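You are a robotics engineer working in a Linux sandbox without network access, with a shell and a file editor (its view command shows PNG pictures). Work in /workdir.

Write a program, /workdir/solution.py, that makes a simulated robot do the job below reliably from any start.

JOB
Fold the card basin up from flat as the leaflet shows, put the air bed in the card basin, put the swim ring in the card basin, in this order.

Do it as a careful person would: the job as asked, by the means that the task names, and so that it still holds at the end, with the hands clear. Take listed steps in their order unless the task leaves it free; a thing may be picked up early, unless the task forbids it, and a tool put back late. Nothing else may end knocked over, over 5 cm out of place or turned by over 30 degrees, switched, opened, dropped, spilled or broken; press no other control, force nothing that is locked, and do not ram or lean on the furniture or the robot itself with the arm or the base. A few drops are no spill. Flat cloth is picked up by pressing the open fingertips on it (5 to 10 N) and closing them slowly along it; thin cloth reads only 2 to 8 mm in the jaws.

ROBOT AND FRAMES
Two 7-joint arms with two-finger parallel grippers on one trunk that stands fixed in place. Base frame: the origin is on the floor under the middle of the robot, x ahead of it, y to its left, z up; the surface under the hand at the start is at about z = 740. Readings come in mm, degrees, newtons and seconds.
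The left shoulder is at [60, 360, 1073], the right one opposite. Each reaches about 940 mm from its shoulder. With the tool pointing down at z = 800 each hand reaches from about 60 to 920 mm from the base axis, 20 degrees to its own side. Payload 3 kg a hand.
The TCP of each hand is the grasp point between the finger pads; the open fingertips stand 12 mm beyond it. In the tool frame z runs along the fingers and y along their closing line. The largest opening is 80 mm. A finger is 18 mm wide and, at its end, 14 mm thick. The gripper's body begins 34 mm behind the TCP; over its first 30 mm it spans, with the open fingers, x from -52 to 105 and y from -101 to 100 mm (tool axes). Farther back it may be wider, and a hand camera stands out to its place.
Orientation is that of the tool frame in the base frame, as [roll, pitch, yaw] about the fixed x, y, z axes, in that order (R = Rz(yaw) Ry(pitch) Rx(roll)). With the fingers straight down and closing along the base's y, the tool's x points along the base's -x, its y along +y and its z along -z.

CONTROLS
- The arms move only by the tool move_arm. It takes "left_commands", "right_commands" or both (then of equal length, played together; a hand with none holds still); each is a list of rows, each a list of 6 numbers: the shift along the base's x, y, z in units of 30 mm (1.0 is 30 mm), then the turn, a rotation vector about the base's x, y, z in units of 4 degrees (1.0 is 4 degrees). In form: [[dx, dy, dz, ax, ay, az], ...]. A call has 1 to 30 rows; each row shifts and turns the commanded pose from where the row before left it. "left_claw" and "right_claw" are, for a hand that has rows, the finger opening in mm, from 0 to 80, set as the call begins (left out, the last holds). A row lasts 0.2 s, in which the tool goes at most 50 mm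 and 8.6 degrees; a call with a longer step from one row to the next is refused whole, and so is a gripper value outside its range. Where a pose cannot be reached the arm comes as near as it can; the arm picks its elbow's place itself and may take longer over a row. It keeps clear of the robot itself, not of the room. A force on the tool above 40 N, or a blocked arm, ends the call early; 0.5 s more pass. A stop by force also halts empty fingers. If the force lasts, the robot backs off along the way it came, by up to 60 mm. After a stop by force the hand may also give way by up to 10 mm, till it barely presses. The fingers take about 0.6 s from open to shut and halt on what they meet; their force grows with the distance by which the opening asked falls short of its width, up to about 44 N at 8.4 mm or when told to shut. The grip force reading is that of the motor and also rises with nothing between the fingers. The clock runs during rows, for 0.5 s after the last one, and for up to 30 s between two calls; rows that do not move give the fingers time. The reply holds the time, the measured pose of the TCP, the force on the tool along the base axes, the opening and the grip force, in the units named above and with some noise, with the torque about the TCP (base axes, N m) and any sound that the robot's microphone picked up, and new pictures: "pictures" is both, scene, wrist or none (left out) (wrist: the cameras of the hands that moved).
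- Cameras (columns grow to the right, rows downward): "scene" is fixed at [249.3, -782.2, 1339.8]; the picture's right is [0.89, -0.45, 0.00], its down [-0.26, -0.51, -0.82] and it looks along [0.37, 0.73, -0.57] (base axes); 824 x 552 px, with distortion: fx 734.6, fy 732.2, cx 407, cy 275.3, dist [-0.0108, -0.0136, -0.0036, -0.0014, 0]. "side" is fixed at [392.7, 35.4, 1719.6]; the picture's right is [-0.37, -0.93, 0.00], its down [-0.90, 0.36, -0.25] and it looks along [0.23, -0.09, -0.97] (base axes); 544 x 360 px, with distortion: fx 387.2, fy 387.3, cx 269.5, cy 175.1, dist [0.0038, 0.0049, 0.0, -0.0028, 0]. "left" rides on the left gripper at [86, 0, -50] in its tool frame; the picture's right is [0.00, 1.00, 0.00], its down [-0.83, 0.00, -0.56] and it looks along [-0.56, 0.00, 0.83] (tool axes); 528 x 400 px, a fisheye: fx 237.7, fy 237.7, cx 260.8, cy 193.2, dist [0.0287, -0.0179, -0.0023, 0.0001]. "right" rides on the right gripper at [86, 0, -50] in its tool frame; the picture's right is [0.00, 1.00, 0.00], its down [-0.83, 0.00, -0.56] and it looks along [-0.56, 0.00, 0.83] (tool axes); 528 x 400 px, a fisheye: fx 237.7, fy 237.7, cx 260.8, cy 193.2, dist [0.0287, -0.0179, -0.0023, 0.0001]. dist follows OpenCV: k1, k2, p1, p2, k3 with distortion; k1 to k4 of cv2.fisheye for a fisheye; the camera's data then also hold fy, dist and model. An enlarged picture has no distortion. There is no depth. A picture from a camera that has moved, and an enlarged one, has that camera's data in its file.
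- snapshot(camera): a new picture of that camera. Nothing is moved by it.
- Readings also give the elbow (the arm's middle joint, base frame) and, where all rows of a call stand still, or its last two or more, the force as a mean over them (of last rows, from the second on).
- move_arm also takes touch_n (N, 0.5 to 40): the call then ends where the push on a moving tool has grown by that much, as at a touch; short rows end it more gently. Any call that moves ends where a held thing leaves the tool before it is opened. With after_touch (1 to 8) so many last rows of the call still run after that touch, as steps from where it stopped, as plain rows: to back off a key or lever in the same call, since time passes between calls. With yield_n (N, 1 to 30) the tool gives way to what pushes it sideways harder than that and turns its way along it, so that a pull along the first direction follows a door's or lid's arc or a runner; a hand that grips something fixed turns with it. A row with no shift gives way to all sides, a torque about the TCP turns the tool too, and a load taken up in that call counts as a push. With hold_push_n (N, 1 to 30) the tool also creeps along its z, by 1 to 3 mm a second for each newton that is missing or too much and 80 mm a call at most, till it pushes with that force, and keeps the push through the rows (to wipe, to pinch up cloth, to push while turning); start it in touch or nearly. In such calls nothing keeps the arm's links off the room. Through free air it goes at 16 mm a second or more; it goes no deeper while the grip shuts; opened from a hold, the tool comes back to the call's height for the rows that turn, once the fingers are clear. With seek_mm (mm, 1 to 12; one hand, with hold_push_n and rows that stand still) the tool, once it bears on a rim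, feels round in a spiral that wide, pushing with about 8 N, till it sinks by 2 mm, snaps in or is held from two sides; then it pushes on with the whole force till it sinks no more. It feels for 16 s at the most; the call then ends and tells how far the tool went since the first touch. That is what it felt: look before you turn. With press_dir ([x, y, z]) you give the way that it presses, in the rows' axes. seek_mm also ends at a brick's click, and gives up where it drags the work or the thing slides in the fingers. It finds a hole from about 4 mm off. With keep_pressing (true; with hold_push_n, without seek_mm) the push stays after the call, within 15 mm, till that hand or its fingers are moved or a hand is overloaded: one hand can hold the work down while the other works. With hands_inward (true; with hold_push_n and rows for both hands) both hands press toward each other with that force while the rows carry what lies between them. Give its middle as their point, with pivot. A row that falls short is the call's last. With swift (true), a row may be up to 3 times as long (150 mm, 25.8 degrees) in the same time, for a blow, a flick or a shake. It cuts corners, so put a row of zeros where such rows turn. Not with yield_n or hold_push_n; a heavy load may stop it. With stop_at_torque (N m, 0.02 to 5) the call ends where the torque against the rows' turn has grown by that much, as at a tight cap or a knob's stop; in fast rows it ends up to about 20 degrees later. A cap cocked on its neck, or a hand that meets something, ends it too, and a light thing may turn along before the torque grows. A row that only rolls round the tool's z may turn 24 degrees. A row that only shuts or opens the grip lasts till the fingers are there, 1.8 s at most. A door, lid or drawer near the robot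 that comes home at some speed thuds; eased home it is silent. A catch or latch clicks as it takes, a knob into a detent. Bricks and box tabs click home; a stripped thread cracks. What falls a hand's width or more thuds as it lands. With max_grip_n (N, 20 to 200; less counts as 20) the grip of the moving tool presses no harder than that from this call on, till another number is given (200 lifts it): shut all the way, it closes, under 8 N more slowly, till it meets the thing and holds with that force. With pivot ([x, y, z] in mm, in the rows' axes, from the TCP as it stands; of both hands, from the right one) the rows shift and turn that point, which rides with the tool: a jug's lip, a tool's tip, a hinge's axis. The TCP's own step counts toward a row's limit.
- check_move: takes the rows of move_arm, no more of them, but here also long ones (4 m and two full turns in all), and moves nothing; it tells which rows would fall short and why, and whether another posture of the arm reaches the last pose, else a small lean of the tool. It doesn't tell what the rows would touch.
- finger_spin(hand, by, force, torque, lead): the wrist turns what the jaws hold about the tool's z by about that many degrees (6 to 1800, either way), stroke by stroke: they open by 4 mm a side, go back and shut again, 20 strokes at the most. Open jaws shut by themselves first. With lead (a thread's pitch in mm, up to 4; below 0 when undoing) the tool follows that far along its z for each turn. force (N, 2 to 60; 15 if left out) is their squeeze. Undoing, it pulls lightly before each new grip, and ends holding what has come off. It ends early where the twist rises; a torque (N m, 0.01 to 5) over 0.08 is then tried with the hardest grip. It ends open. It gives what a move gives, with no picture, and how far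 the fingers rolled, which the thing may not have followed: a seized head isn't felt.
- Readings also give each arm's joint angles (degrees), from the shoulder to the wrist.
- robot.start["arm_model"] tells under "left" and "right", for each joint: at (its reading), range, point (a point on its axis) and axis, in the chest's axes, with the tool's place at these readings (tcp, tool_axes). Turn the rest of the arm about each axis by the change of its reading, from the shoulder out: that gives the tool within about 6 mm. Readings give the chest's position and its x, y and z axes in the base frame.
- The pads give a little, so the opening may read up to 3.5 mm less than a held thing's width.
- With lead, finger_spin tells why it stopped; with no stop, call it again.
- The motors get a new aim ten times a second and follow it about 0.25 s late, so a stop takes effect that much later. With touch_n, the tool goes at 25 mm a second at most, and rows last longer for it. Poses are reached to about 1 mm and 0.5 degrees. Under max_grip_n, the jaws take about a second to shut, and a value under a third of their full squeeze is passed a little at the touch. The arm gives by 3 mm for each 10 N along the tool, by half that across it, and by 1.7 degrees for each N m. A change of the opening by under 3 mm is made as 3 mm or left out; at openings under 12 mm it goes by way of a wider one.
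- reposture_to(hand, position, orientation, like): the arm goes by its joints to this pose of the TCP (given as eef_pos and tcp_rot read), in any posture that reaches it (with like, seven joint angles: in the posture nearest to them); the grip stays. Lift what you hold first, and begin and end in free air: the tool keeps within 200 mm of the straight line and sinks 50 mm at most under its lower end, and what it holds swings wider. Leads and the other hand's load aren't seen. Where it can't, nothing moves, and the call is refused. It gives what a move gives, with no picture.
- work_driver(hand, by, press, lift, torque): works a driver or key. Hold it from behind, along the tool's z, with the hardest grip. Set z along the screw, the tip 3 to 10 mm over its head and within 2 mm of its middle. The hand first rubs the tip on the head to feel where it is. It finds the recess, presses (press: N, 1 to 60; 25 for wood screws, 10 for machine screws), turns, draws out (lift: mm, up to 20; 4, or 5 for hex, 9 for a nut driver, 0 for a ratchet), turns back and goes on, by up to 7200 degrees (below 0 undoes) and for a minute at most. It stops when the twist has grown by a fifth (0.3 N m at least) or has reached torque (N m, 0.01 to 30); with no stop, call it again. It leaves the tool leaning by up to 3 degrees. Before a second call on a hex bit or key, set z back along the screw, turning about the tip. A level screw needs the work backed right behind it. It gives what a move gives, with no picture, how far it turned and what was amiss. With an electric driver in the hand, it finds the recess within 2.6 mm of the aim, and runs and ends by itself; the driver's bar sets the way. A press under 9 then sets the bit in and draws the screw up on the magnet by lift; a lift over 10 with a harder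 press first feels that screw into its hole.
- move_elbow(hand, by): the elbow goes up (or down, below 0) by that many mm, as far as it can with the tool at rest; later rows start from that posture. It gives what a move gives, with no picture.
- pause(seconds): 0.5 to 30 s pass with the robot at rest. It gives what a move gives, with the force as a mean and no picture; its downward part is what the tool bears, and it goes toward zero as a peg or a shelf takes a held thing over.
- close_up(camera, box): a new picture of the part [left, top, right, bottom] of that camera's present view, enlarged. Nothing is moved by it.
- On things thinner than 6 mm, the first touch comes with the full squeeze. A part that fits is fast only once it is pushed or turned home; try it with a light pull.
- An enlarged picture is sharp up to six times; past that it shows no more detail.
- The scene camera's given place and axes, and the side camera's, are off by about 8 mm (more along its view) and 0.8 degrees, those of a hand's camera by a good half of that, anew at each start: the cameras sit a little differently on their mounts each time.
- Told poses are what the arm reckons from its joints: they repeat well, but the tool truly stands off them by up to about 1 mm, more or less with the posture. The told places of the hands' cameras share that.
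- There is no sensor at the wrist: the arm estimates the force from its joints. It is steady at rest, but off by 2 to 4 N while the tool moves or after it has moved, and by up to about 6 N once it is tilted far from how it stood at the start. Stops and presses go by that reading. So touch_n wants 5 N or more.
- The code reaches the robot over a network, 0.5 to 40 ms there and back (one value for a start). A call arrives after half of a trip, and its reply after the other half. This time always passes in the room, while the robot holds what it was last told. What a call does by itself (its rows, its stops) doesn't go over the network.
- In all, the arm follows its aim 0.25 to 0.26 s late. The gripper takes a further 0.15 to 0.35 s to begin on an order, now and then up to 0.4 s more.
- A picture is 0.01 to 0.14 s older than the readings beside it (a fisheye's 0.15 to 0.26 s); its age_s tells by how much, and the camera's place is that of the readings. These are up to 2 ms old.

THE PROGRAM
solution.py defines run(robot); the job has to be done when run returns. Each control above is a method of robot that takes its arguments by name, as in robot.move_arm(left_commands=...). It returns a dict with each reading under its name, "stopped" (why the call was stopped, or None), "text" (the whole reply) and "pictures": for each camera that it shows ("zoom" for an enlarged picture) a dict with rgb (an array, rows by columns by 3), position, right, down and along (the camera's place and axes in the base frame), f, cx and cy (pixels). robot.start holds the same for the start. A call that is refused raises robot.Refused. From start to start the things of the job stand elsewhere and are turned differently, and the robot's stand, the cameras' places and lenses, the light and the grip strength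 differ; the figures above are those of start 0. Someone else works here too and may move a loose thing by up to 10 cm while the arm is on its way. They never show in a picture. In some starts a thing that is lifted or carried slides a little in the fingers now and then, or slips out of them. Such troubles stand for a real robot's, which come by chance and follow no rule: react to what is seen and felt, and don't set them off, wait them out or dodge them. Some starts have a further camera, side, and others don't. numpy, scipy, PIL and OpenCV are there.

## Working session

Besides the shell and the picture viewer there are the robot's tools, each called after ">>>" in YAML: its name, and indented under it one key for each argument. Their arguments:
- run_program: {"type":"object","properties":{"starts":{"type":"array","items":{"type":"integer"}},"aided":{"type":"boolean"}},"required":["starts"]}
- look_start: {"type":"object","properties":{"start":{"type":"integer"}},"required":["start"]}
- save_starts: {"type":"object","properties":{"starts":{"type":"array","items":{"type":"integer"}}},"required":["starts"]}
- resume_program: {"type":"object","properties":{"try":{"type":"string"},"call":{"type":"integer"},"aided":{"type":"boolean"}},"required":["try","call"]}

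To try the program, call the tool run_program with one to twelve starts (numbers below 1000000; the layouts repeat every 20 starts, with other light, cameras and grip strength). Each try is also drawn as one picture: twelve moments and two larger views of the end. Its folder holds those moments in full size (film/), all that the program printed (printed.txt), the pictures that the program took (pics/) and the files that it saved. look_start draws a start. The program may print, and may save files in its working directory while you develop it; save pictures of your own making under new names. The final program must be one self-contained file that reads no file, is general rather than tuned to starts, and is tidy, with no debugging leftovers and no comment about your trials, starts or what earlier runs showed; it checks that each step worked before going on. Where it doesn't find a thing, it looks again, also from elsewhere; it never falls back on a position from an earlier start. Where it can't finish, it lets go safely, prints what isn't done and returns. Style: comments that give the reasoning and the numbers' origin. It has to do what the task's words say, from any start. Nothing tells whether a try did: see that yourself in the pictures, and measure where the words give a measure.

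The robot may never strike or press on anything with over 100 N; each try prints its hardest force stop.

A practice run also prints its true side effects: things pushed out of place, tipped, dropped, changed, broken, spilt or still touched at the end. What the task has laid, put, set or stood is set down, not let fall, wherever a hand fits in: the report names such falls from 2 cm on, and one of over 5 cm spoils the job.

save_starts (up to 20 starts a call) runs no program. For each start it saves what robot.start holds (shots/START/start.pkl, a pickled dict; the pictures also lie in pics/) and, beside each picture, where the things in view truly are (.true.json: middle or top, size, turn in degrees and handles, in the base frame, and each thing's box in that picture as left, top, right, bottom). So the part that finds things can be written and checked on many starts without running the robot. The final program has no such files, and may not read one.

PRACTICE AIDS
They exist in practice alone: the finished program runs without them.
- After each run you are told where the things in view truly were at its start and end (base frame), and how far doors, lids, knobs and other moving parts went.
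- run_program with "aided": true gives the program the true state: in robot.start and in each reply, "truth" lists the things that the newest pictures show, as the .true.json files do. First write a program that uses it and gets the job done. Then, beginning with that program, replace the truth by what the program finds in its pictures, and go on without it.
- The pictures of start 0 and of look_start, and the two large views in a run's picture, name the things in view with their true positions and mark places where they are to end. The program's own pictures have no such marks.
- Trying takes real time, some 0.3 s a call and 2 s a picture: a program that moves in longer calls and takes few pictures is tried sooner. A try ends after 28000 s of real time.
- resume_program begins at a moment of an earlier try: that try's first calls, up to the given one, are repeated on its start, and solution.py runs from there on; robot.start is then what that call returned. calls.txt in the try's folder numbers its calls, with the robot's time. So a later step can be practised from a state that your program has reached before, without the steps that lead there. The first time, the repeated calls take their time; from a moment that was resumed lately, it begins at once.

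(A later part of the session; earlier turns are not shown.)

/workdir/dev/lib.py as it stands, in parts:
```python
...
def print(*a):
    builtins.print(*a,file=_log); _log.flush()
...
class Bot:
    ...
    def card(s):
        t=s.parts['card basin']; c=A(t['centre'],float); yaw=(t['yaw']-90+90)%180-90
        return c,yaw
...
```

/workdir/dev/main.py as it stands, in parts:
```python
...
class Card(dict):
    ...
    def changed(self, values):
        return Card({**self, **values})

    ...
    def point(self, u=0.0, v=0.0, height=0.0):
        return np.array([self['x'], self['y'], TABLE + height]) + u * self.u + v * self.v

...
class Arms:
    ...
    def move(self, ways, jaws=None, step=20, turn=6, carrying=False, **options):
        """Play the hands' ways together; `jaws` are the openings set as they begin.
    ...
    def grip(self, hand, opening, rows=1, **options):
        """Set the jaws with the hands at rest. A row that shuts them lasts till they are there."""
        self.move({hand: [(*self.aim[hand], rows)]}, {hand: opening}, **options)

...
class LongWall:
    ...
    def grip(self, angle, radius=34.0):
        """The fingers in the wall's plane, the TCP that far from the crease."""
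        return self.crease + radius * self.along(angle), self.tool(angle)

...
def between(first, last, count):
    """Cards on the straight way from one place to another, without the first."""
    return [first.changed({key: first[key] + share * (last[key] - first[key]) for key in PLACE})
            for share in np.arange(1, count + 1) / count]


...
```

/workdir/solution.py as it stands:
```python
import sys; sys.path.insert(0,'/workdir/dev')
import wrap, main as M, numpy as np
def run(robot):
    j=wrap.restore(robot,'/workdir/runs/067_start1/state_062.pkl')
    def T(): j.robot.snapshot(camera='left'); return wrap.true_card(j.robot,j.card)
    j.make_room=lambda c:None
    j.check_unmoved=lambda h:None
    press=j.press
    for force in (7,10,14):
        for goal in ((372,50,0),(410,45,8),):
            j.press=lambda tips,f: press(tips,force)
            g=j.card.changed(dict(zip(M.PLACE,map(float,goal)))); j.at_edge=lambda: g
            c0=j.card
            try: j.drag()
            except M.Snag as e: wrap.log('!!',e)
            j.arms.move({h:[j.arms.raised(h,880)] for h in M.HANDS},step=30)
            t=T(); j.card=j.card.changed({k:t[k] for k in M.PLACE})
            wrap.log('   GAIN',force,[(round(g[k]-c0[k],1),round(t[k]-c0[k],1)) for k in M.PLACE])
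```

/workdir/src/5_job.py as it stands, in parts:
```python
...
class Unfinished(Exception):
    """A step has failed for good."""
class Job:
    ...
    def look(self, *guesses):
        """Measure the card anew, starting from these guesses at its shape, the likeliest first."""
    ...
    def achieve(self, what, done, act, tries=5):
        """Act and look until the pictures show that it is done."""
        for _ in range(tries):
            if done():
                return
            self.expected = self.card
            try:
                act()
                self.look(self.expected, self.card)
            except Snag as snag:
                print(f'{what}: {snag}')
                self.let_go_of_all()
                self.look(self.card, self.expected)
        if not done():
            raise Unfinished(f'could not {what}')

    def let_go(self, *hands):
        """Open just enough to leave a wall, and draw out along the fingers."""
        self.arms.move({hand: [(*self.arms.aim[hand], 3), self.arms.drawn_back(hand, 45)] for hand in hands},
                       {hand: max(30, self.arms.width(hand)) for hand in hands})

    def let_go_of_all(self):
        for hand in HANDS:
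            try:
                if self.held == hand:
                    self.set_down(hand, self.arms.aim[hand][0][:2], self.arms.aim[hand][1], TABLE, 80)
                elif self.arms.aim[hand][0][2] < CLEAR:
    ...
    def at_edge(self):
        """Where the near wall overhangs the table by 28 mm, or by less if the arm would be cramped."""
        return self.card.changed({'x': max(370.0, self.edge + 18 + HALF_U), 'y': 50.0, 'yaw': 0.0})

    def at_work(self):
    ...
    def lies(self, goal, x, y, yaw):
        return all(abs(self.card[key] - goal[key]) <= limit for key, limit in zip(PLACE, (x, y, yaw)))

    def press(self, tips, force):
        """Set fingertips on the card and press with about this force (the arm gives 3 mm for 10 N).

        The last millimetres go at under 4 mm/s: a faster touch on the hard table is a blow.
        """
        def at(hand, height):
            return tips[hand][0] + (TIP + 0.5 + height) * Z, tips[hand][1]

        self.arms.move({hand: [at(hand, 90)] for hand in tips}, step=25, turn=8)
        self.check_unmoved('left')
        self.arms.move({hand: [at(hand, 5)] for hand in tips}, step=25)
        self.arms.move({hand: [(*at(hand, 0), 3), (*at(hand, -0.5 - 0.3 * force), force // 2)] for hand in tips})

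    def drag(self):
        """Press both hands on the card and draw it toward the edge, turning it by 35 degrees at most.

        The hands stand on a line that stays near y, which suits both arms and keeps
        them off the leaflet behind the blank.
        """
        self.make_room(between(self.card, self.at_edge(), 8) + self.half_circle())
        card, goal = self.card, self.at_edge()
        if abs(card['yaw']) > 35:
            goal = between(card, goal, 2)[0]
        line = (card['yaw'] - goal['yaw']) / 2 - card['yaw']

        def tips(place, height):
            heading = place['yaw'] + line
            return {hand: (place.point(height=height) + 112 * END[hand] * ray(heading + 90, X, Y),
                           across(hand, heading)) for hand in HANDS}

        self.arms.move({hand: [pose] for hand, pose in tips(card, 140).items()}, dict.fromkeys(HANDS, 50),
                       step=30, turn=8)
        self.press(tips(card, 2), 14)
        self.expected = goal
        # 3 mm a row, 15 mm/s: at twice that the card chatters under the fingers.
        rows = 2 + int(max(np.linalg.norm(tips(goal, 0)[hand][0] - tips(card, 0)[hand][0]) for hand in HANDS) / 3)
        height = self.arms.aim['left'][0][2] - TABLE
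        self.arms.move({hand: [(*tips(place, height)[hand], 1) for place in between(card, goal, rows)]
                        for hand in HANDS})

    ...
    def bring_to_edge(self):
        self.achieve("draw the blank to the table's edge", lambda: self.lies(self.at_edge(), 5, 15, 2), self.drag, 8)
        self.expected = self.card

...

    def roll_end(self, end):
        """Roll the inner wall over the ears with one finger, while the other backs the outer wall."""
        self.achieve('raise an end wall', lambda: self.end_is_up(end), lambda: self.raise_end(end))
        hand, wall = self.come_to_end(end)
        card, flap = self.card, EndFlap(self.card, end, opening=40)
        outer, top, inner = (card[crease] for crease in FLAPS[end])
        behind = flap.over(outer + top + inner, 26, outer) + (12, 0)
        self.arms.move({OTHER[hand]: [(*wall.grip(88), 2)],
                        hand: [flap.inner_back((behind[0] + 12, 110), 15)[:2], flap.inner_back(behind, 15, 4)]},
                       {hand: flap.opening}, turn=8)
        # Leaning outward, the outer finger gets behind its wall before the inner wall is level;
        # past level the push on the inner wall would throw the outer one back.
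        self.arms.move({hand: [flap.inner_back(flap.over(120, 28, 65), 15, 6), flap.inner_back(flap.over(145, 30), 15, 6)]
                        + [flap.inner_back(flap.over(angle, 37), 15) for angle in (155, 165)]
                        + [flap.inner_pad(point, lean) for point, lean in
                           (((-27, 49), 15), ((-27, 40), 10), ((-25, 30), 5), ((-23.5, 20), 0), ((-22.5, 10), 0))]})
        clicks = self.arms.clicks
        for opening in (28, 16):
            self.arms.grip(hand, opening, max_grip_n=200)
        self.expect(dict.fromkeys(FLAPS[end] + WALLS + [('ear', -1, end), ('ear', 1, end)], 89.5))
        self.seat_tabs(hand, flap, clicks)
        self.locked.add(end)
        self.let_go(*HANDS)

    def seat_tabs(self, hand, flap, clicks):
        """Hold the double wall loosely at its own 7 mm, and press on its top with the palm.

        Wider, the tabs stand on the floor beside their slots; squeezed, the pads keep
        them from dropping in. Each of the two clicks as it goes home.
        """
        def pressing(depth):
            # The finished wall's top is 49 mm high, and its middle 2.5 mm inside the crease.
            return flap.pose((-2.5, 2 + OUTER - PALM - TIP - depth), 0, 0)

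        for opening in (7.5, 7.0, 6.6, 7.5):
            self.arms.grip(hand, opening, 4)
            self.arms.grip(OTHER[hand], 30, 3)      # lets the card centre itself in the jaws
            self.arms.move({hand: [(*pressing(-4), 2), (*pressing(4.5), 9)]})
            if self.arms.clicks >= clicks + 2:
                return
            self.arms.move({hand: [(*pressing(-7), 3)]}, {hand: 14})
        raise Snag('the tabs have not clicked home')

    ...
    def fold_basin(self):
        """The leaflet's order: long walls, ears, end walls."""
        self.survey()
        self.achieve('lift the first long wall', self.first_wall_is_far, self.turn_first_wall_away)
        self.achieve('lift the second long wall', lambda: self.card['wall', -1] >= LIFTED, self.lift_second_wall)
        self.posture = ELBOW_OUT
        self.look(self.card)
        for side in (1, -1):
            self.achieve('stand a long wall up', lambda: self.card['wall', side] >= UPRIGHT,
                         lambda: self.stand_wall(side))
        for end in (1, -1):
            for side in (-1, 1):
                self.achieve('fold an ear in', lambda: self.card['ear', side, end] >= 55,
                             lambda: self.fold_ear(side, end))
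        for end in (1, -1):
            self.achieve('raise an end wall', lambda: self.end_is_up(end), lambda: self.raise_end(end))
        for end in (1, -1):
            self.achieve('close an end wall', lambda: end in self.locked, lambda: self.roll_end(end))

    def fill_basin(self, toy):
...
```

```bash
cd /workdir; python3 - <<'P'
p='src/5_job.py'; s=open(p).read()
def rep(a,b):
    global s
    assert s.count(a)==1,(s.count(a),a)
    s=s.replace(a,b)
rep('''                print(f'{what}: {snag}')
                self.let_go_of_all()
                self.look(self.card, self.expected)
        if not done():
            raise Unfinished(f'could not {what}')
''','''                print(f'{what}: {snag}')
                self.recover()
        if not done():
            raise Unfinished(f'could not {what}')

    def recover(self):
        """Free the hands, and see how far the step has got."""
        for _ in range(3):
            try:
                self.let_go_of_all()
                self.look(self.card, self.expected)
                return
            except Snag as snag:
                print(f'free the hands: {snag}')
        raise Unfinished('the hands do not come free')
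''')
rep('''        """Where the near wall overhangs the table by 28 mm, or by less if the arm would be cramped."""
        return self.card.changed({'x': max(370.0, self.edge + 18 + HALF_U), 'y': 50.0, 'yaw': 0.0})
''','''        """Where the near wall overhangs the table by 36 mm, or by less if the arm would be cramped."""
        return self.card.changed({'x': max(366.0, self.edge + WALL - 36 + HALF_U), 'y': 50.0, 'yaw': 0.0})

    def overhangs(self):
        """Whether a finger gets under the near wall (it needs 14 mm) while the floor is still borne."""
        overhang = self.edge - self.card.point(-HALF_U - WALL, -55)[0]
        return 22 <= overhang <= 50 and self.lies(self.at_edge(), 20, 25, 4)
''')
rep('''        self.arms.move({hand: [(*at(hand, 0), 3), (*at(hand, -0.5 - 0.3 * force), force // 2)] for hand in tips})
''','''        self.arms.move({hand: [(*at(hand, 2), 2), (*at(hand, -0.3 * force), 4 + force // 2)] for hand in tips})
''')
rep("return tips[hand][0] + (TIP + 0.5 + height) * Z, tips[hand][1]","return tips[hand][0] + (TIP + height) * Z, tips[hand][1]")
rep("self.arms.move({hand: [at(hand, 5)] for hand in tips}, step=25)","self.arms.move({hand: [at(hand, 6)] for hand in tips}, step=25)")
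rep("The last millimetres go at under 4 mm/s","The last millimetres go at 3 mm/s")
rep('''        if abs(card['yaw']) > 35:
            goal = between(card, goal, 2)[0]
''','''        if abs(card['yaw']) > 35:
            goal = between(card, goal, 2)[0]
        else:
            # The card lags behind the fingers by a quarter of the way: aim a little beyond.
            goal = goal.changed({key: goal[key] + np.clip((goal[key] - card[key]) / 4, -most, most)
                                 for key, most in zip(PLACE, (10, 0, 3))})
''')
rep('''lambda: self.lies(self.at_edge(), 5, 15, 2), self.drag, 8)''','''self.overhangs, self.drag, tries=10)''')
rep('''    def roll_end(self, end):
        """Roll''','''    def close_end(self, end):
        """Roll an end wall till its two tabs are heard to click; no picture shows them."""
        clicks = self.arms.clicks

        def is_shut():
            if self.arms.clicks >= clicks + 2:
                self.locked.add(end)
            return end in self.locked

        self.achieve('close an end wall', is_shut, lambda: self.roll_end(end, is_shut))

    def roll_end(self, end, is_shut):
        """Roll''')
rep('''        clicks = self.arms.clicks
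        for opening in (28, 16):''','''        for opening in (28, 16):''')
rep('''        self.seat_tabs(hand, flap, clicks)
        self.locked.add(end)
''','''        self.seat_tabs(hand, flap, is_shut)
''')
rep("def seat_tabs(self, hand, flap, clicks):","def seat_tabs(self, hand, flap, is_shut):")
rep("for opening in (7.5, 7.0, 6.6, 7.5):","for opening in (7.0, 6.6, 7.4, 6.2):")
rep('''            if self.arms.clicks >= clicks + 2:
                return
            self.arms.move({hand: [(*pressing(-7), 3)]}, {hand: 14})
''','''            self.arms.move({hand: [(*pressing(-7), 3)]})
            if is_shut():
                return
            self.arms.grip(hand, 14, 3)
''')
rep('''            self.achieve('close an end wall', lambda: end in self.locked, lambda: self.roll_end(end))
''','''            self.close_end(end)
''')
open(p,'w').write(s)
P
./mk dev; grep -n "seat_tabs" -A22 src/5_job.py | sed -n 1,30p
```

```text
590:        self.seat_tabs(hand, flap, is_shut)
591-        self.let_go(*HANDS)
592-
593:    def seat_tabs(self, hand, flap, is_shut):
594-        """Hold the double wall loosely at its own 7 mm, and press on its top with the palm.
595-
596-        Wider, the tabs stand on the floor beside their slots; squeezed, the pads keep
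597-        them from dropping in. Each of the two clicks as it goes home.
598-        """
599-        def pressing(depth):
600-            # The finished wall's top is 49 mm high, and its middle 2.5 mm inside the crease.
601-            return flap.pose((-2.5, 2 + OUTER - PALM - TIP - depth), 0, 0)
602-
603-        for opening in (7.0, 6.6, 7.4, 6.2):
604-            self.arms.grip(hand, opening, 4)
605-            self.arms.grip(OTHER[hand], 30, 3)      # lets the card centre itself in the jaws
606-            self.arms.move({hand: [(*pressing(-4), 2), (*pressing(4.5), 9)]})
607-            self.arms.move({hand: [(*pressing(-7), 3)]})
608-            if is_shut():
609-                return
610-            self.arms.grip(hand, 14, 3)
611-        raise Snag('the tabs have not clicked home')
612-
613-    # ------------------------------------------------------------ the whole job
614-
615-    def fold_basin(self):
```

```bash
cd /workdir; python3 - <<'P'
p='src/5_job.py'; s=open(p).read()
a='''(*pressing(4.5), 9)]})
            self.arms.move({hand: [(*pressing(-7), 3)]})
'''
assert s.count(a)==1
s=s.replace(a,'''(*pressing(4.5), 9), (*pressing(4.5), 2), (*pressing(-7), 4)]})
''')
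open(p,'w').write(s)
P
./mk dev; cat solution.py
```

```text
import sys; sys.path.insert(0,'/workdir/dev')
from wrap import run
```

>>> run_program:
  starts: [1,7,2,4,5,6]
  aided: true

```text
start 1: the program ran to its end; ended at 761 s after 452 calls; force stops 3, the hardest at 40 N; side effects: none; picture: runs/071_start1/film.png
truly, at the start (base frame, mm): card basin middle [516.0, -136.0, 741.0], turned 108.0 degrees; air bed middle [545.0, -416.0, 749.0], turned 168.0 degrees; card basin top [513.0, -137.0, 742.0], turned 108.0 degrees; swim ring middle [525.0, 131.0, 749.0], turned -93.0 degrees; card basin right inner wall middle [463.0, 31.0, 741.0], turned to 0.0 degrees (shut 90.0, open 0.0); card basin right wall top middle [471.0, 7.0, 741.0], turned to 0.0 degrees (shut 90.0, open 0.0); card basin right outer wall middle [479.0, -18.0, 741.0], turned to 0.0 degrees (shut 90.0, open 0.0); card basin right front ear middle [564.0, 14.0, 741.0], turned to 0.0 degrees (shut 90.0, open 0.0); card basin right back ear middle [391.0, -41.0, 741.0], turned to 0.0 degrees (shut 90.0, open 0.0); card basin left inner wall middle [570.0, -303.0, 741.0], turned to 0.0 degrees (shut 90.0, open 0.0); card basin left back ear middle [469.0, -286.0, 741.0], turned to 0.0 degrees (shut 90.0, open 0.0); card basin left wall top middle [562.0, -279.0, 741.0], turned to 0.0 degrees (shut 90.0, open 0.0); card basin left outer wall middle [554.0, -255.0, 741.0], turned to 0.0 degrees (shut 90.0, open 0.0); card basin front wall middle [604.0, -108.0, 741.0], turned to 0.0 degrees (shut 90.0, open 0.0); card basin back wall middle [429.0, -164.0, 741.0], turned to -0.0 degrees (shut 90.0, open 0.0); card basin left front ear middle [642.0, -231.0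, 741.0], turned to 0.0 degrees (shut 90.0, open 0.0)
truly, at the end (base frame, mm): card basin middle [412.0, 17.0, 741.0], turned -91.0 degrees; air bed middle [412.0, -20.0, 751.0], turned 89.0 degrees; card basin top [416.0, 17.0, 742.0], turned -91.0 degrees; swim ring middle [414.0, 55.0, 751.0], turned 176.0 degrees; card basin left wall top middle [414.0, 116.0, 788.0], turned to 88.2 degrees (shut 90.0, open 0.0); card basin right wall top middle [411.0, -81.0, 788.0], turned to 89.1 degrees (shut 90.0, open 0.0); card basin left back ear middle [452.0, 115.0, 763.0], turned to 89.6 degrees (shut 90.0, open 0.0); card basin right back ear middle [449.0, -82.0, 763.0], turned to 89.6 degrees (shut 90.0, open 0.0); card basin left outer wall middle [414.0, 118.0, 765.0], turned to 89.4 degrees (shut 90.0, open 0.0); card basin right outer wall middle [411.0, -84.0, 765.0], turned to 89.4 degrees (shut 90.0, open 0.0); card basin left inner wall middle [414.0, 113.0, 765.0], turned to 90.9 degrees (shut 90.0, open 0.0); card basin right inner wall middle [411.0, -78.0, 765.0], turned to 90.0 degrees (shut 90.0, open 0.0); card basin left front ear middle [375.0, 117.0, 763.0], turned to 89.6 degrees (shut 90.0, open 0.0); card basin right front ear middle [372.0, -81.0, 763.0], turned to 89.6 degrees (shut 90.0, open 0.0); card basin back wall middle [481.0, 16.0, 765.0], turned to 89.3 degrees (shut 90.0, open 0.0); card basin front wall middle [343.0, 19.0, 765.0], turned to 89.3 degrees (shut 90.0, open 0.0)
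truly, parts that move: card basin right inner wall turns from 90 (shut) to 0 (open) degrees: 0 at the start, 0 to 104.9 on the way, 90 at the end; card basin right wall top turns from 90 (shut) to 0 (open) degrees: 0 at the start, 0 to 103.6 on the way, 89.1 at the end; card basin right outer wall turns from 90 (shut) to 0 (open) degrees: 0 at the start, -0.1 to 90.6 on the way, 89.4 at the end; card basin right front ear turns from 90 (shut) to 0 (open) degrees: 0 at the start, -12 to 152.9 on the way, 89.6 at the end; card basin right back ear turns from 90 (shut) to 0 (open) degrees: 0 at the start, -11.7 to 151.6 on the way, 89.6 at the end; card basin left inner wall turns from 90 (shut) to 0 (open) degrees: 0 at the start, 0 to 101.9 on the way, 90.9 at the end; card basin left back ear turns from 90 (shut) to 0 (open) degrees: 0 at the start, -11.7 to 151.9 on the way, 89.6 at the end; card basin left wall top turns from 90 (shut) to 0 (open) degrees: 0 at the start, 0 to 104 on the way, 88.2 at the end
draw the blank to the table's edge: stopped in row 3 (right hand): the force on the tool passed its limit at 40 N (the readings are from after the stop); the commanded pose is now the measured one
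draw the blank to the table's edge: stopped in row 4 (right hand): the force on the tool passed its limit at 40 N (the readings are from after the stop); the commanded pose is now the measured one
lift the second long wall: stopped in row 2 (left hand): the force on the tool passed its limit at 40 N (the readings are from after the stop); the commanded pose is now the measured one
Done: the basin is folded, with the air bed and the swim ring in it.

start 7: the program ran to its end; ended at 621 s after 360 calls; force stops 0; side effects: none; picture: runs/071_start7/film.png
truly, at the start (base frame, mm): card basin middle [626.0, 11.0, 741.0], turned 107.0 degrees; air bed middle [619.0, -314.0, 749.0], turned 54.0 degrees; card basin top [622.0, 10.0, 742.0], turned 107.0 degrees; swim ring middle [615.0, 313.0, 749.0], turned -58.0 degrees; card basin left back ear middle [578.0, -139.0, 741.0], turned to 0.0 degrees (shut 90.0, open 0.0); card basin right inner wall middle [574.0, 179.0, 741.0], turned to 0.0 degrees (shut 90.0, open 0.0); card basin right front ear middle [674.0, 161.0, 741.0], turned to 0.0 degrees (shut 90.0, open 0.0); card basin right wall top middle [581.0, 155.0, 741.0], turned to 0.0 degrees (shut 90.0, open 0.0); card basin right outer wall middle [589.0, 130.0, 741.0], turned to 0.0 degrees (shut 90.0, open 0.0); card basin left inner wall middle [678.0, -157.0, 741.0], turned to 0.0 degrees (shut 90.0, open 0.0); card basin left wall top middle [671.0, -132.0, 741.0], turned to 0.0 degrees (shut 90.0, open 0.0); card basin left outer wall middle [663.0, -108.0, 741.0], turned to 0.0 degrees (shut 90.0, open 0.0); card basin back wall middle [538.0, -16.0, 741.0], turned to -0.0 degrees (shut 90.0, open 0.0); card basin right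 back ear middle [501.0, 107.0, 741.0], turned to 0.0 degrees (shut 90.0, open 0.0); card basin front wall middle [714.0, 39.0, 741.0], turned to 0.0 degrees (shut 90.0, open 0.0); card basin left front ear middle [751.0, -85.0, 741.0], turned to 0.0 degrees (shut 90.0, open 0.0)
truly, at the end (base frame, mm): card basin middle [480.0, 19.0, 741.0], turned -94.0 degrees; air bed middle [477.0, -15.0, 751.0], turned 86.0 degrees; card basin top [484.0, 19.0, 742.0], turned -94.0 degrees; swim ring middle [484.0, 60.0, 751.0], turned -152.0 degrees; card basin right wall top middle [473.0, -79.0, 788.0], turned to 89.1 degrees (shut 90.0, open 0.0); card basin left wall top middle [488.0, 118.0, 788.0], turned to 88.8 degrees (shut 90.0, open 0.0); card basin right outer wall middle [473.0, -82.0, 765.0], turned to 89.4 degrees (shut 90.0, open 0.0); card basin right inner wall middle [473.0, -76.0, 765.0], turned to 90.0 degrees (shut 90.0, open 0.0); card basin left front ear middle [449.0, 120.0, 763.0], turned to 89.6 degrees (shut 90.0, open 0.0); card basin left outer wall middle [488.0, 120.0, 765.0], turned to 89.4 degrees (shut 90.0, open 0.0); card basin right front ear middle [435.0, -76.0, 763.0], turned to 89.6 degrees (shut 90.0, open 0.0); card basin left inner wall middle [487.0, 115.0, 765.0], turned to 90.3 degrees (shut 90.0, open 0.0); card basin right back ear middle [512.0, -82.0, 763.0], turned to 89.6 degrees (shut 90.0, open 0.0); card basin left back ear middle [526.0, 115.0, 763.0], turned to 89.6 degrees (shut 90.0, open 0.0); card basin front wall middle [412.0, 24.0, 765.0], turned to 89.3 degrees (shut 90.0, open 0.0); card basin back wall middle [549.0, 14.0, 765.0], turned to 89.3 degrees (shut 90.0, open 0.0)
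truly, parts that move: card basin left back ear turns from 90 (shut) to 0 (open) degrees: 0 at the start, -11.6 to 151.1 on the way, 89.6 at the end; card basin right inner wall turns from 90 (shut) to 0 (open) degrees: 0 at the start, 0 to 95.6 on the way, 90 at the end; card basin right front ear turns from 90 (shut) to 0 (open) degrees: 0 at the start, -10.8 to 152.3 on the way, 89.6 at the end; card basin right wall top turns from 90 (shut) to 0 (open) degrees: 0 at the start, 0 to 103.8 on the way, 89.1 at the end; card basin right outer wall turns from 90 (shut) to 0 (open) degrees: 0 at the start, 0 to 90.5 on the way, 89.4 at the end; card basin left inner wall turns from 90 (shut) to 0 (open) degrees: 0 at the start, 0 to 104.3 on the way, 90.3 at the end; card basin left wall top turns from 90 (shut) to 0 (open) degrees: 0 at the start, 0 to 103.9 on the way, 88.8 at the end; card basin left outer wall turns from 90 (shut) to 0 (open) degrees: 0 at the start, 0 to 90.6 on the way, 89.4 at the end
Done: the basin is folded, with the air bed and the swim ring in it.

start 2: the program ran to its end; ended at 639 s after 373 calls; force stops 0; side effects: none; picture: runs/071_start2/film.png
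truly, at the start (base frame, mm): card basin middle [615.0, -84.0, 741.0], turned -155.0 degrees; air bed middle [629.0, -306.0, 749.0], turned -117.0 degrees; card basin top [616.0, -88.0, 742.0], turned -155.0 degrees; swim ring middle [654.0, 296.0, 749.0], turned -113.0 degrees; card basin right back ear middle [536.0, -220.0, 741.0], turned to 0.0 degrees (shut 90.0, open 0.0); card basin right inner wall middle [455.0, -158.0, 741.0], turned to 0.0 degrees (shut 90.0, open 0.0); card basin right wall top middle [478.0, -147.0, 741.0], turned to 0.0 degrees (shut 90.0, open 0.0); card basin right outer wall middle [501.0, -136.0, 741.0], turned to 0.0 degrees (shut 90.0, open 0.0); card basin right front ear middle [460.0, -56.0, 741.0], turned to 0.0 degrees (shut 90.0, open 0.0); card basin back wall middle [653.0, -168.0, 741.0], turned to -0.0 degrees (shut 90.0, open 0.0); card basin front wall middle [576.0, -1.0, 741.0], turned to 0.0 degrees (shut 90.0, open 0.0); card basin left front ear middle [693.0, 52.0, 741.0], turned to 0.0 degrees (shut 90.0, open 0.0); card basin left outer wall middle [728.0, -32.0, 741.0], turned to 0.0 degrees (shut 90.0, open 0.0)
truly, at the end (base frame, mm): card basin middle [524.0, 17.0, 741.0], turned 90.0 degrees; air bed middle [521.0, -19.0, 751.0], turned -90.0 degrees; card basin top [520.0, 17.0, 742.0], turned 90.0 degrees; swim ring middle [524.0, 57.0, 751.0], turned 157.0 degrees; card basin right wall top middle [524.0, 115.0, 788.0], turned to 88.8 degrees (shut 90.0, open 0.0); card basin left wall top middle [524.0, -82.0, 788.0], turned to 89.1 degrees (shut 90.0, open 0.0); card basin right outer wall middle [524.0, 118.0, 765.0], turned to 89.4 degrees (shut 90.0, open 0.0); card basin left outer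 wall middle [524.0, -84.0, 765.0], turned to 89.4 degrees (shut 90.0, open 0.0); card basin left back ear middle [486.0, -82.0, 763.0], turned to 89.6 degrees (shut 90.0, open 0.0); card basin right back ear middle [485.0, 115.0, 763.0], turned to 89.6 degrees (shut 90.0, open 0.0); card basin right inner wall middle [524.0, 113.0, 765.0], turned to 90.3 degrees (shut 90.0, open 0.0); card basin left inner wall middle [524.0, -79.0, 765.0], turned to 90.0 degrees (shut 90.0, open 0.0); card basin right front ear middle [562.0, 115.0, 763.0], turned to 89.6 degrees (shut 90.0, open 0.0); card basin left front ear middle [563.0, -82.0, 763.0], turned to 89.6 degrees (shut 90.0, open 0.0); card basin back wall middle [455.0, 16.0, 765.0], turned to 89.3 degrees (shut 90.0, open 0.0); card basin front wall middle [593.0, 17.0, 765.0], turned to 89.3 degrees (shut 90.0, open 0.0)
truly, parts that move: card basin right back ear turns from 90 (shut) to 0 (open) degrees: 0 at the start, -8.9 to 151.3 on the way, 89.6 at the end; card basin right inner wall turns from 90 (shut) to 0 (open) degrees: 0 at the start, 0 to 99 on the way, 90.3 at the end; card basin right wall top turns from 90 (shut) to 0 (open) degrees: 0 at the start, 0 to 103.8 on the way, 88.8 at the end; card basin right outer wall turns from 90 (shut) to 0 (open) degrees: 0 at the start, 0 to 90.5 on the way, 89.4 at the end; card basin right front ear turns from 90 (shut) to 0 (open) degrees: 0 at the start, -9 to 150.7 on the way, 89.6 at the end; card basin back wall turns from 90 (shut) to 0 (open) degrees: -0 at the start, -0 to 145.1 on the way, 89.3 at the end; card basin front wall turns from 90 (shut) to 0 (open) degrees: 0 at the start, 0 to 145.2 on the way, 89.3 at the end; card basin left front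 ear turns from 90 (shut) to 0 (open) degrees: 0 at the start, -9 to 152 on the way, 89.6 at the end
Done: the basin is folded, with the air bed and the swim ring in it.

start 4: the program ran to its end; ended at 628 s after 380 calls; force stops 0; side effects: none; picture: runs/071_start4/film.png
truly, at the start (base frame, mm): card basin middle [603.0, -6.0, 741.0], turned -52.0 degrees; air bed middle [629.0, -254.0, 749.0], turned -47.0 degrees; card basin top [606.0, -4.0, 742.0], turned -52.0 degrees; swim ring middle [662.0, 351.0, 749.0], turned -108.0 degrees; card basin right front ear middle [611.0, -163.0, 741.0], turned to 0.0 degrees (shut 90.0, open 0.0); card basin right inner wall middle [712.0, -145.0, 741.0], turned to 0.0 degrees (shut 90.0, open 0.0); card basin right wall top middle [696.0, -124.0, 741.0], turned to 0.0 degrees (shut 90.0, open 0.0); card basin right outer wall middle [680.0, -104.0, 741.0], turned to 0.0 degrees (shut 90.0, open 0.0); card basin front wall middle [531.0, -63.0, 741.0], turned to 0.0 degrees (shut 90.0, open 0.0); card basin left back ear middle [595.0, 151.0, 741.0], turned to 0.0 degrees (shut 90.0, open 0.0); card basin left inner wall middle [495.0, 132.0, 741.0], turned to 0.0 degrees (shut 90.0, open 0.0); card basin left wall top middle [511.0, 112.0, 741.0], turned to 0.0 degrees (shut 90.0, open 0.0); card basin right back ear middle [754.0, -52.0, 741.0], turned to 0.0 degrees (shut 90.0, open 0.0); card basin left outer wall middle [527.0, 92.0, 741.0], turned to 0.0 degrees (shut 90.0, open 0.0); tower staircase middle [775.0, -500.0, 775.0], turned -90.0 degrees; card basin back wall middle [676.0, 51.0, 741.0], turned to -0.0 degrees (shut 90.0, open 0.0)
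truly, at the end (base frame, mm): card basin middle [519.0, 18.0, 741.0], turned 90.0 degrees; air bed middle [517.0, -17.0, 751.0], turned -90.0 degrees; card basin top [515.0, 18.0, 742.0], turned 90.0 degrees; swim ring middle [519.0, 61.0, 751.0], turned 162.0 degrees; card basin left wall top middle [519.0, -81.0, 788.0], turned to 88.9 degrees (shut 90.0, open 0.0); card basin right wall top middle [519.0, 117.0, 788.0], turned to 89.0 degrees (shut 90.0, open 0.0); card basin left outer wall middle [519.0, -83.0, 765.0], turned to 89.4 degrees (shut 90.0, open 0.0); card basin right outer wall middle [519.0, 119.0, 765.0], turned to 89.4 degrees (shut 90.0, open 0.0); card basin left back ear middle [480.0, -81.0, 763.0], turned to 89.6 degrees (shut 90.0, open 0.0); card basin left inner wall middle [519.0, -78.0, 765.0], turned to 90.2 degrees (shut 90.0, open 0.0); card basin right back ear middle [480.0, 116.0, 763.0], turned to 89.6 degrees (shut 90.0, open 0.0); card basin right inner wall middle [519.0, 114.0, 765.0], turned to 90.1 degrees (shut 90.0, open 0.0); card basin left front ear middle [557.0, -81.0, 763.0], turned to 89.6 degrees (shut 90.0, open 0.0); card basin right front ear middle [557.0, 116.0, 763.0], turned to 89.6 degrees (shut 90.0, open 0.0); card basin back wall middle [450.0, 18.0, 765.0], turned to 89.3 degrees (shut 90.0, open 0.0); card basin front wall middle [587.0, 18.0, 765.0], turned to 89.3 degrees (shut 90.0, open 0.0)
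truly, parts that move: card basin right front ear turns from 90 (shut) to 0 (open) degrees: 0 at the start, -11 to 151.4 on the way, 89.6 at the end; card basin right inner wall turns from 90 (shut) to 0 (open) degrees: 0 at the start, 0 to 105.3 on the way, 90.1 at the end; card basin right wall top turns from 90 (shut) to 0 (open) degrees: 0 at the start, 0 to 104.1 on the way, 89 at the end; card basin right outer wall turns from 90 (shut) to 0 (open) degrees: 0 at the start, 0 to 90.5 on the way, 89.4 at the end; card basin front wall turns from 90 (shut) to 0 (open) degrees: 0 at the start, 0 to 146.2 on the way, 89.3 at the end; card basin left back ear turns from 90 (shut) to 0 (open) degrees: 0 at the start, -11.8 to 152.4 on the way, 89.6 at the end; card basin left inner wall turns from 90 (shut) to 0 (open) degrees: 0 at the start, 0 to 105.6 on the way, 90.2 at the end; card basin left wall top turns from 90 (shut) to 0 (open) degrees: 0 at the start, 0 to 104.1 on the way, 88.9 at the end
Done: the basin is folded, with the air bed and the swim ring in it.

start 5: the program ran to its end; ended at 686 s after 404 calls; force stops 0; side effects: none; picture: runs/071_start5/film.png
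truly, at the start (base frame, mm): card basin middle [648.0, -113.0, 741.0], turned -57.0 degrees; air bed middle [564.0, -360.0, 749.0], turned -71.0 degrees; card basin top [652.0, -111.0, 742.0], turned -57.0 degrees; swim ring middle [587.0, 233.0, 749.0], turned -116.0 degrees; card basin left back ear middle [654.0, 44.0, 741.0], turned to 0.0 degrees (shut 90.0, open 0.0); card basin left inner wall middle [553.0, 34.0, 741.0], turned to 0.0 degrees (shut 90.0, open 0.0); card basin left wall top middle [567.0, 13.0, 741.0], turned to 0.0 degrees (shut 90.0, open 0.0); card basin left outer wall middle [581.0, -9.0, 741.0], turned to 0.0 degrees (shut 90.0, open 0.0); card basin right front ear middle [642.0, -270.0, 741.0], turned to 0.0 degrees (shut 90.0, open 0.0); card basin back wall middle [726.0, -63.0, 741.0], turned to -0.0 degrees (shut 90.0, open 0.0); card basin left front ear middle [502.0, -55.0, 741.0], turned to 0.0 degrees (shut 90.0, open 0.0); card basin front wall middle [571.0, -163.0, 741.0], turned to 0.0 degrees (shut 90.0, open 0.0); tower staircase middle [725.0, -550.0, 775.0], turned -90.0 degrees; card basin right wall top middle [730.0, -239.0, 741.0], turned to 0.0 degrees (shut 90.0, open 0.0); card basin right outer wall middle [716.0, -218.0, 741.0], turned to 0.0 degrees (shut 90.0, open 0.0); card basin right inner wall middle [744.0, -261.0, 741.0], turned to 0.0 degrees (shut 90.0, open 0.0)
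truly, at the end (base frame, mm): card basin middle [468.0, 19.0, 741.0], turned 89.0 degrees; air bed middle [467.0, -16.0, 751.0], turned -91.0 degrees; card basin top [464.0, 19.0, 742.0], turned 89.0 degrees; swim ring middle [467.0, 58.0, 751.0], turned 166.0 degrees; card basin left wall top middle [466.0, -80.0, 788.0], turned to 89.2 degrees (shut 90.0, open 0.0); card basin right wall top middle [470.0, 118.0, 788.0], turned to 89.3 degrees (shut 90.0, open 0.0); card basin left outer wall middle [466.0, -82.0, 765.0], turned to 89.4 degrees (shut 90.0, open 0.0); card basin right outer wall middle [470.0, 120.0, 765.0], turned to 89.4 degrees (shut 90.0, open 0.0); card basin right back ear middle [431.0, 118.0, 763.0], turned to 89.6 degrees (shut 90.0, open 0.0); card basin left inner wall middle [466.0, -77.0, 765.0], turned to 90.0 degrees (shut 90.0, open 0.0); card basin left back ear middle [427.0, -79.0, 763.0], turned to 89.6 degrees (shut 90.0, open 0.0); card basin right inner wall middle [470.0, 115.0, 765.0], turned to 89.8 degrees (shut 90.0, open 0.0); card basin left front ear middle [504.0, -80.0, 763.0], turned to 89.6 degrees (shut 90.0, open 0.0); card basin right front ear middle [508.0, 117.0, 763.0], turned to 89.6 degrees (shut 90.0, open 0.0); card basin back wall middle [399.0, 20.0, 765.0], turned to 89.3 degrees (shut 90.0, open 0.0); card basin front wall middle [536.0, 18.0, 765.0], turned to 89.3 degrees (shut 90.0, open 0.0)
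truly, parts that move: card basin left back ear turns from 90 (shut) to 0 (open) degrees: 0 at the start, -9.7 to 150.2 on the way, 89.6 at the end; card basin left inner wall turns from 90 (shut) to 0 (open) degrees: 0 at the start, 0 to 94.5 on the way, 90 at the end; card basin left wall top turns from 90 (shut) to 0 (open) degrees: 0 at the start, 0 to 103.7 on the way, 89.2 at the end; card basin left outer wall turns from 90 (shut) to 0 (open) degrees: 0 at the start, 0 to 90.5 on the way, 89.4 at the end; card basin right front ear turns from 90 (shut) to 0 (open) degrees: 0 at the start, -11 to 152.7 on the way, 89.6 at the end; card basin back wall turns from 90 (shut) to 0 (open) degrees: -0 at the start, -0 to 145.5 on the way, 89.3 at the end; card basin left front ear turns from 90 (shut) to 0 (open) degrees: 0 at the start, -11 to 151.8 on the way, 89.6 at the end; card basin front wall turns from 90 (shut) to 0 (open) degrees: 0 at the start, 0 to 146.2 on the way, 89.3 at the end
Done: the basin is folded, with the air bed and the swim ring in it.

start 6: the program ran to its end; ended at 616 s after 355 calls; force stops 0; side effects: none; picture: runs/071_start6/film.png
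truly, at the start (base frame, mm): card basin middle [556.0, 53.0, 741.0], turned 92.0 degrees; air bed middle [515.0, -232.0, 749.0], turned 132.0 degrees; card basin top [552.0, 53.0, 742.0], turned 92.0 degrees; swim ring middle [576.0, 360.0, 749.0], turned -67.0 degrees; card basin right back ear middle [461.0, 179.0, 741.0], turned to 0.0 degrees (shut 90.0, open 0.0); card basin right inner wall middle [550.0, 229.0, 741.0], turned to 0.0 degrees (shut 90.0, open 0.0); card basin right wall top middle [551.0, 204.0, 741.0], turned to 0.0 degrees (shut 90.0, open 0.0); card basin right outer wall middle [552.0, 178.0, 741.0], turned to 0.0 degrees (shut 90.0, open 0.0); card basin left inner wall middle [562.0, -122.0, 741.0], turned to 0.0 degrees (shut 90.0, open 0.0); card basin right front ear middle [642.0, 185.0, 741.0], turned to 0.0 degrees (shut 90.0, open 0.0); card basin left wall top middle [561.0, -97.0, 741.0], turned to 0.0 degrees (shut 90.0, open 0.0); card basin left outer wall middle [560.0, -71.0, 741.0], turned to 0.0 degrees (shut 90.0, open 0.0); card basin back wall middle [464.0, 50.0, 741.0], turned to -0.0 degrees (shut 90.0, open 0.0); card basin left front ear middle [651.0, -72.0, 741.0], turned to 0.0 degrees (shut 90.0, open 0.0); card basin left back ear middle [469.0, -78.0, 741.0], turned to 0.0 degrees (shut 90.0, open 0.0); card basin front wall middle [648.0, 56.0, 741.0], turned to 0.0 degrees (shut 90.0, open 0.0)
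truly, at the end (base frame, mm): card basin middle [420.0, 17.0, 741.0], turned -94.0 degrees; air bed middle [421.0, -18.0, 751.0], turned 87.0 degrees; card basin top [424.0, 16.0, 742.0], turned -94.0 degrees; swim ring middle [423.0, 57.0, 751.0], turned -161.0 degrees; card basin left wall top middle [426.0, 115.0, 788.0], turned to 88.4 degrees (shut 90.0, open 0.0); card basin right wall top middle [414.0, -82.0, 788.0], turned to 88.7 degrees (shut 90.0, open 0.0); card basin right back ear middle [452.0, -84.0, 763.0], turned to 89.6 degrees (shut 90.0, open 0.0); card basin left outer wall middle [426.0, 118.0, 765.0], turned to 89.5 degrees (shut 90.0, open 0.0); card basin right outer wall middle [414.0, -84.0, 765.0], turned to 89.4 degrees (shut 90.0, open 0.0); card basin left inner wall middle [426.0, 113.0, 765.0], turned to 92.0 degrees (shut 90.0, open 0.0); card basin left back ear middle [464.0, 113.0, 763.0], turned to 89.6 degrees (shut 90.0, open 0.0); card basin right inner wall middle [414.0, -79.0, 765.0], turned to 90.4 degrees (shut 90.0, open 0.0); card basin left front ear middle [387.0, 118.0, 763.0], turned to 89.6 degrees (shut 90.0, open 0.0); card basin right front ear middle [375.0, -79.0, 763.0], turned to 89.6 degrees (shut 90.0, open 0.0); card basin back wall middle [488.0, 12.0, 765.0], turned to 89.3 degrees (shut 90.0, open 0.0); card basin front wall middle [351.0, 21.0, 765.0], turned to 89.3 degrees (shut 90.0, open 0.0)
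truly, parts that move: card basin right back ear turns from 90 (shut) to 0 (open) degrees: 0 at the start, -10.8 to 152.9 on the way, 89.6 at the end; card basin right inner wall turns from 90 (shut) to 0 (open) degrees: 0 at the start, 0 to 97.6 on the way, 90.4 at the end; card basin right wall top turns from 90 (shut) to 0 (open) degrees: 0 at the start, 0 to 103.9 on the way, 88.7 at the end; card basin right outer wall turns from 90 (shut) to 0 (open) degrees: 0 at the start, 0 to 90.5 on the way, 89.4 at the end; card basin left inner wall turns from 90 (shut) to 0 (open) degrees: 0 at the start, 0 to 106.6 on the way, 92 at the end; card basin right front ear turns from 90 (shut) to 0 (open) degrees: 0 at the start, -12 to 152 on the way, 89.6 at the end; card basin left wall top turns from 90 (shut) to 0 (open) degrees: 0 at the start, 0 to 104 on the way, 88.4 at the end; card basin left outer wall turns from 90 (shut) to 0 (open) degrees: 0 at the start, 0 to 90.5 on the way, 89.5 at the end
Done: the basin is folded, with the air bed and the swim ring in it.
```

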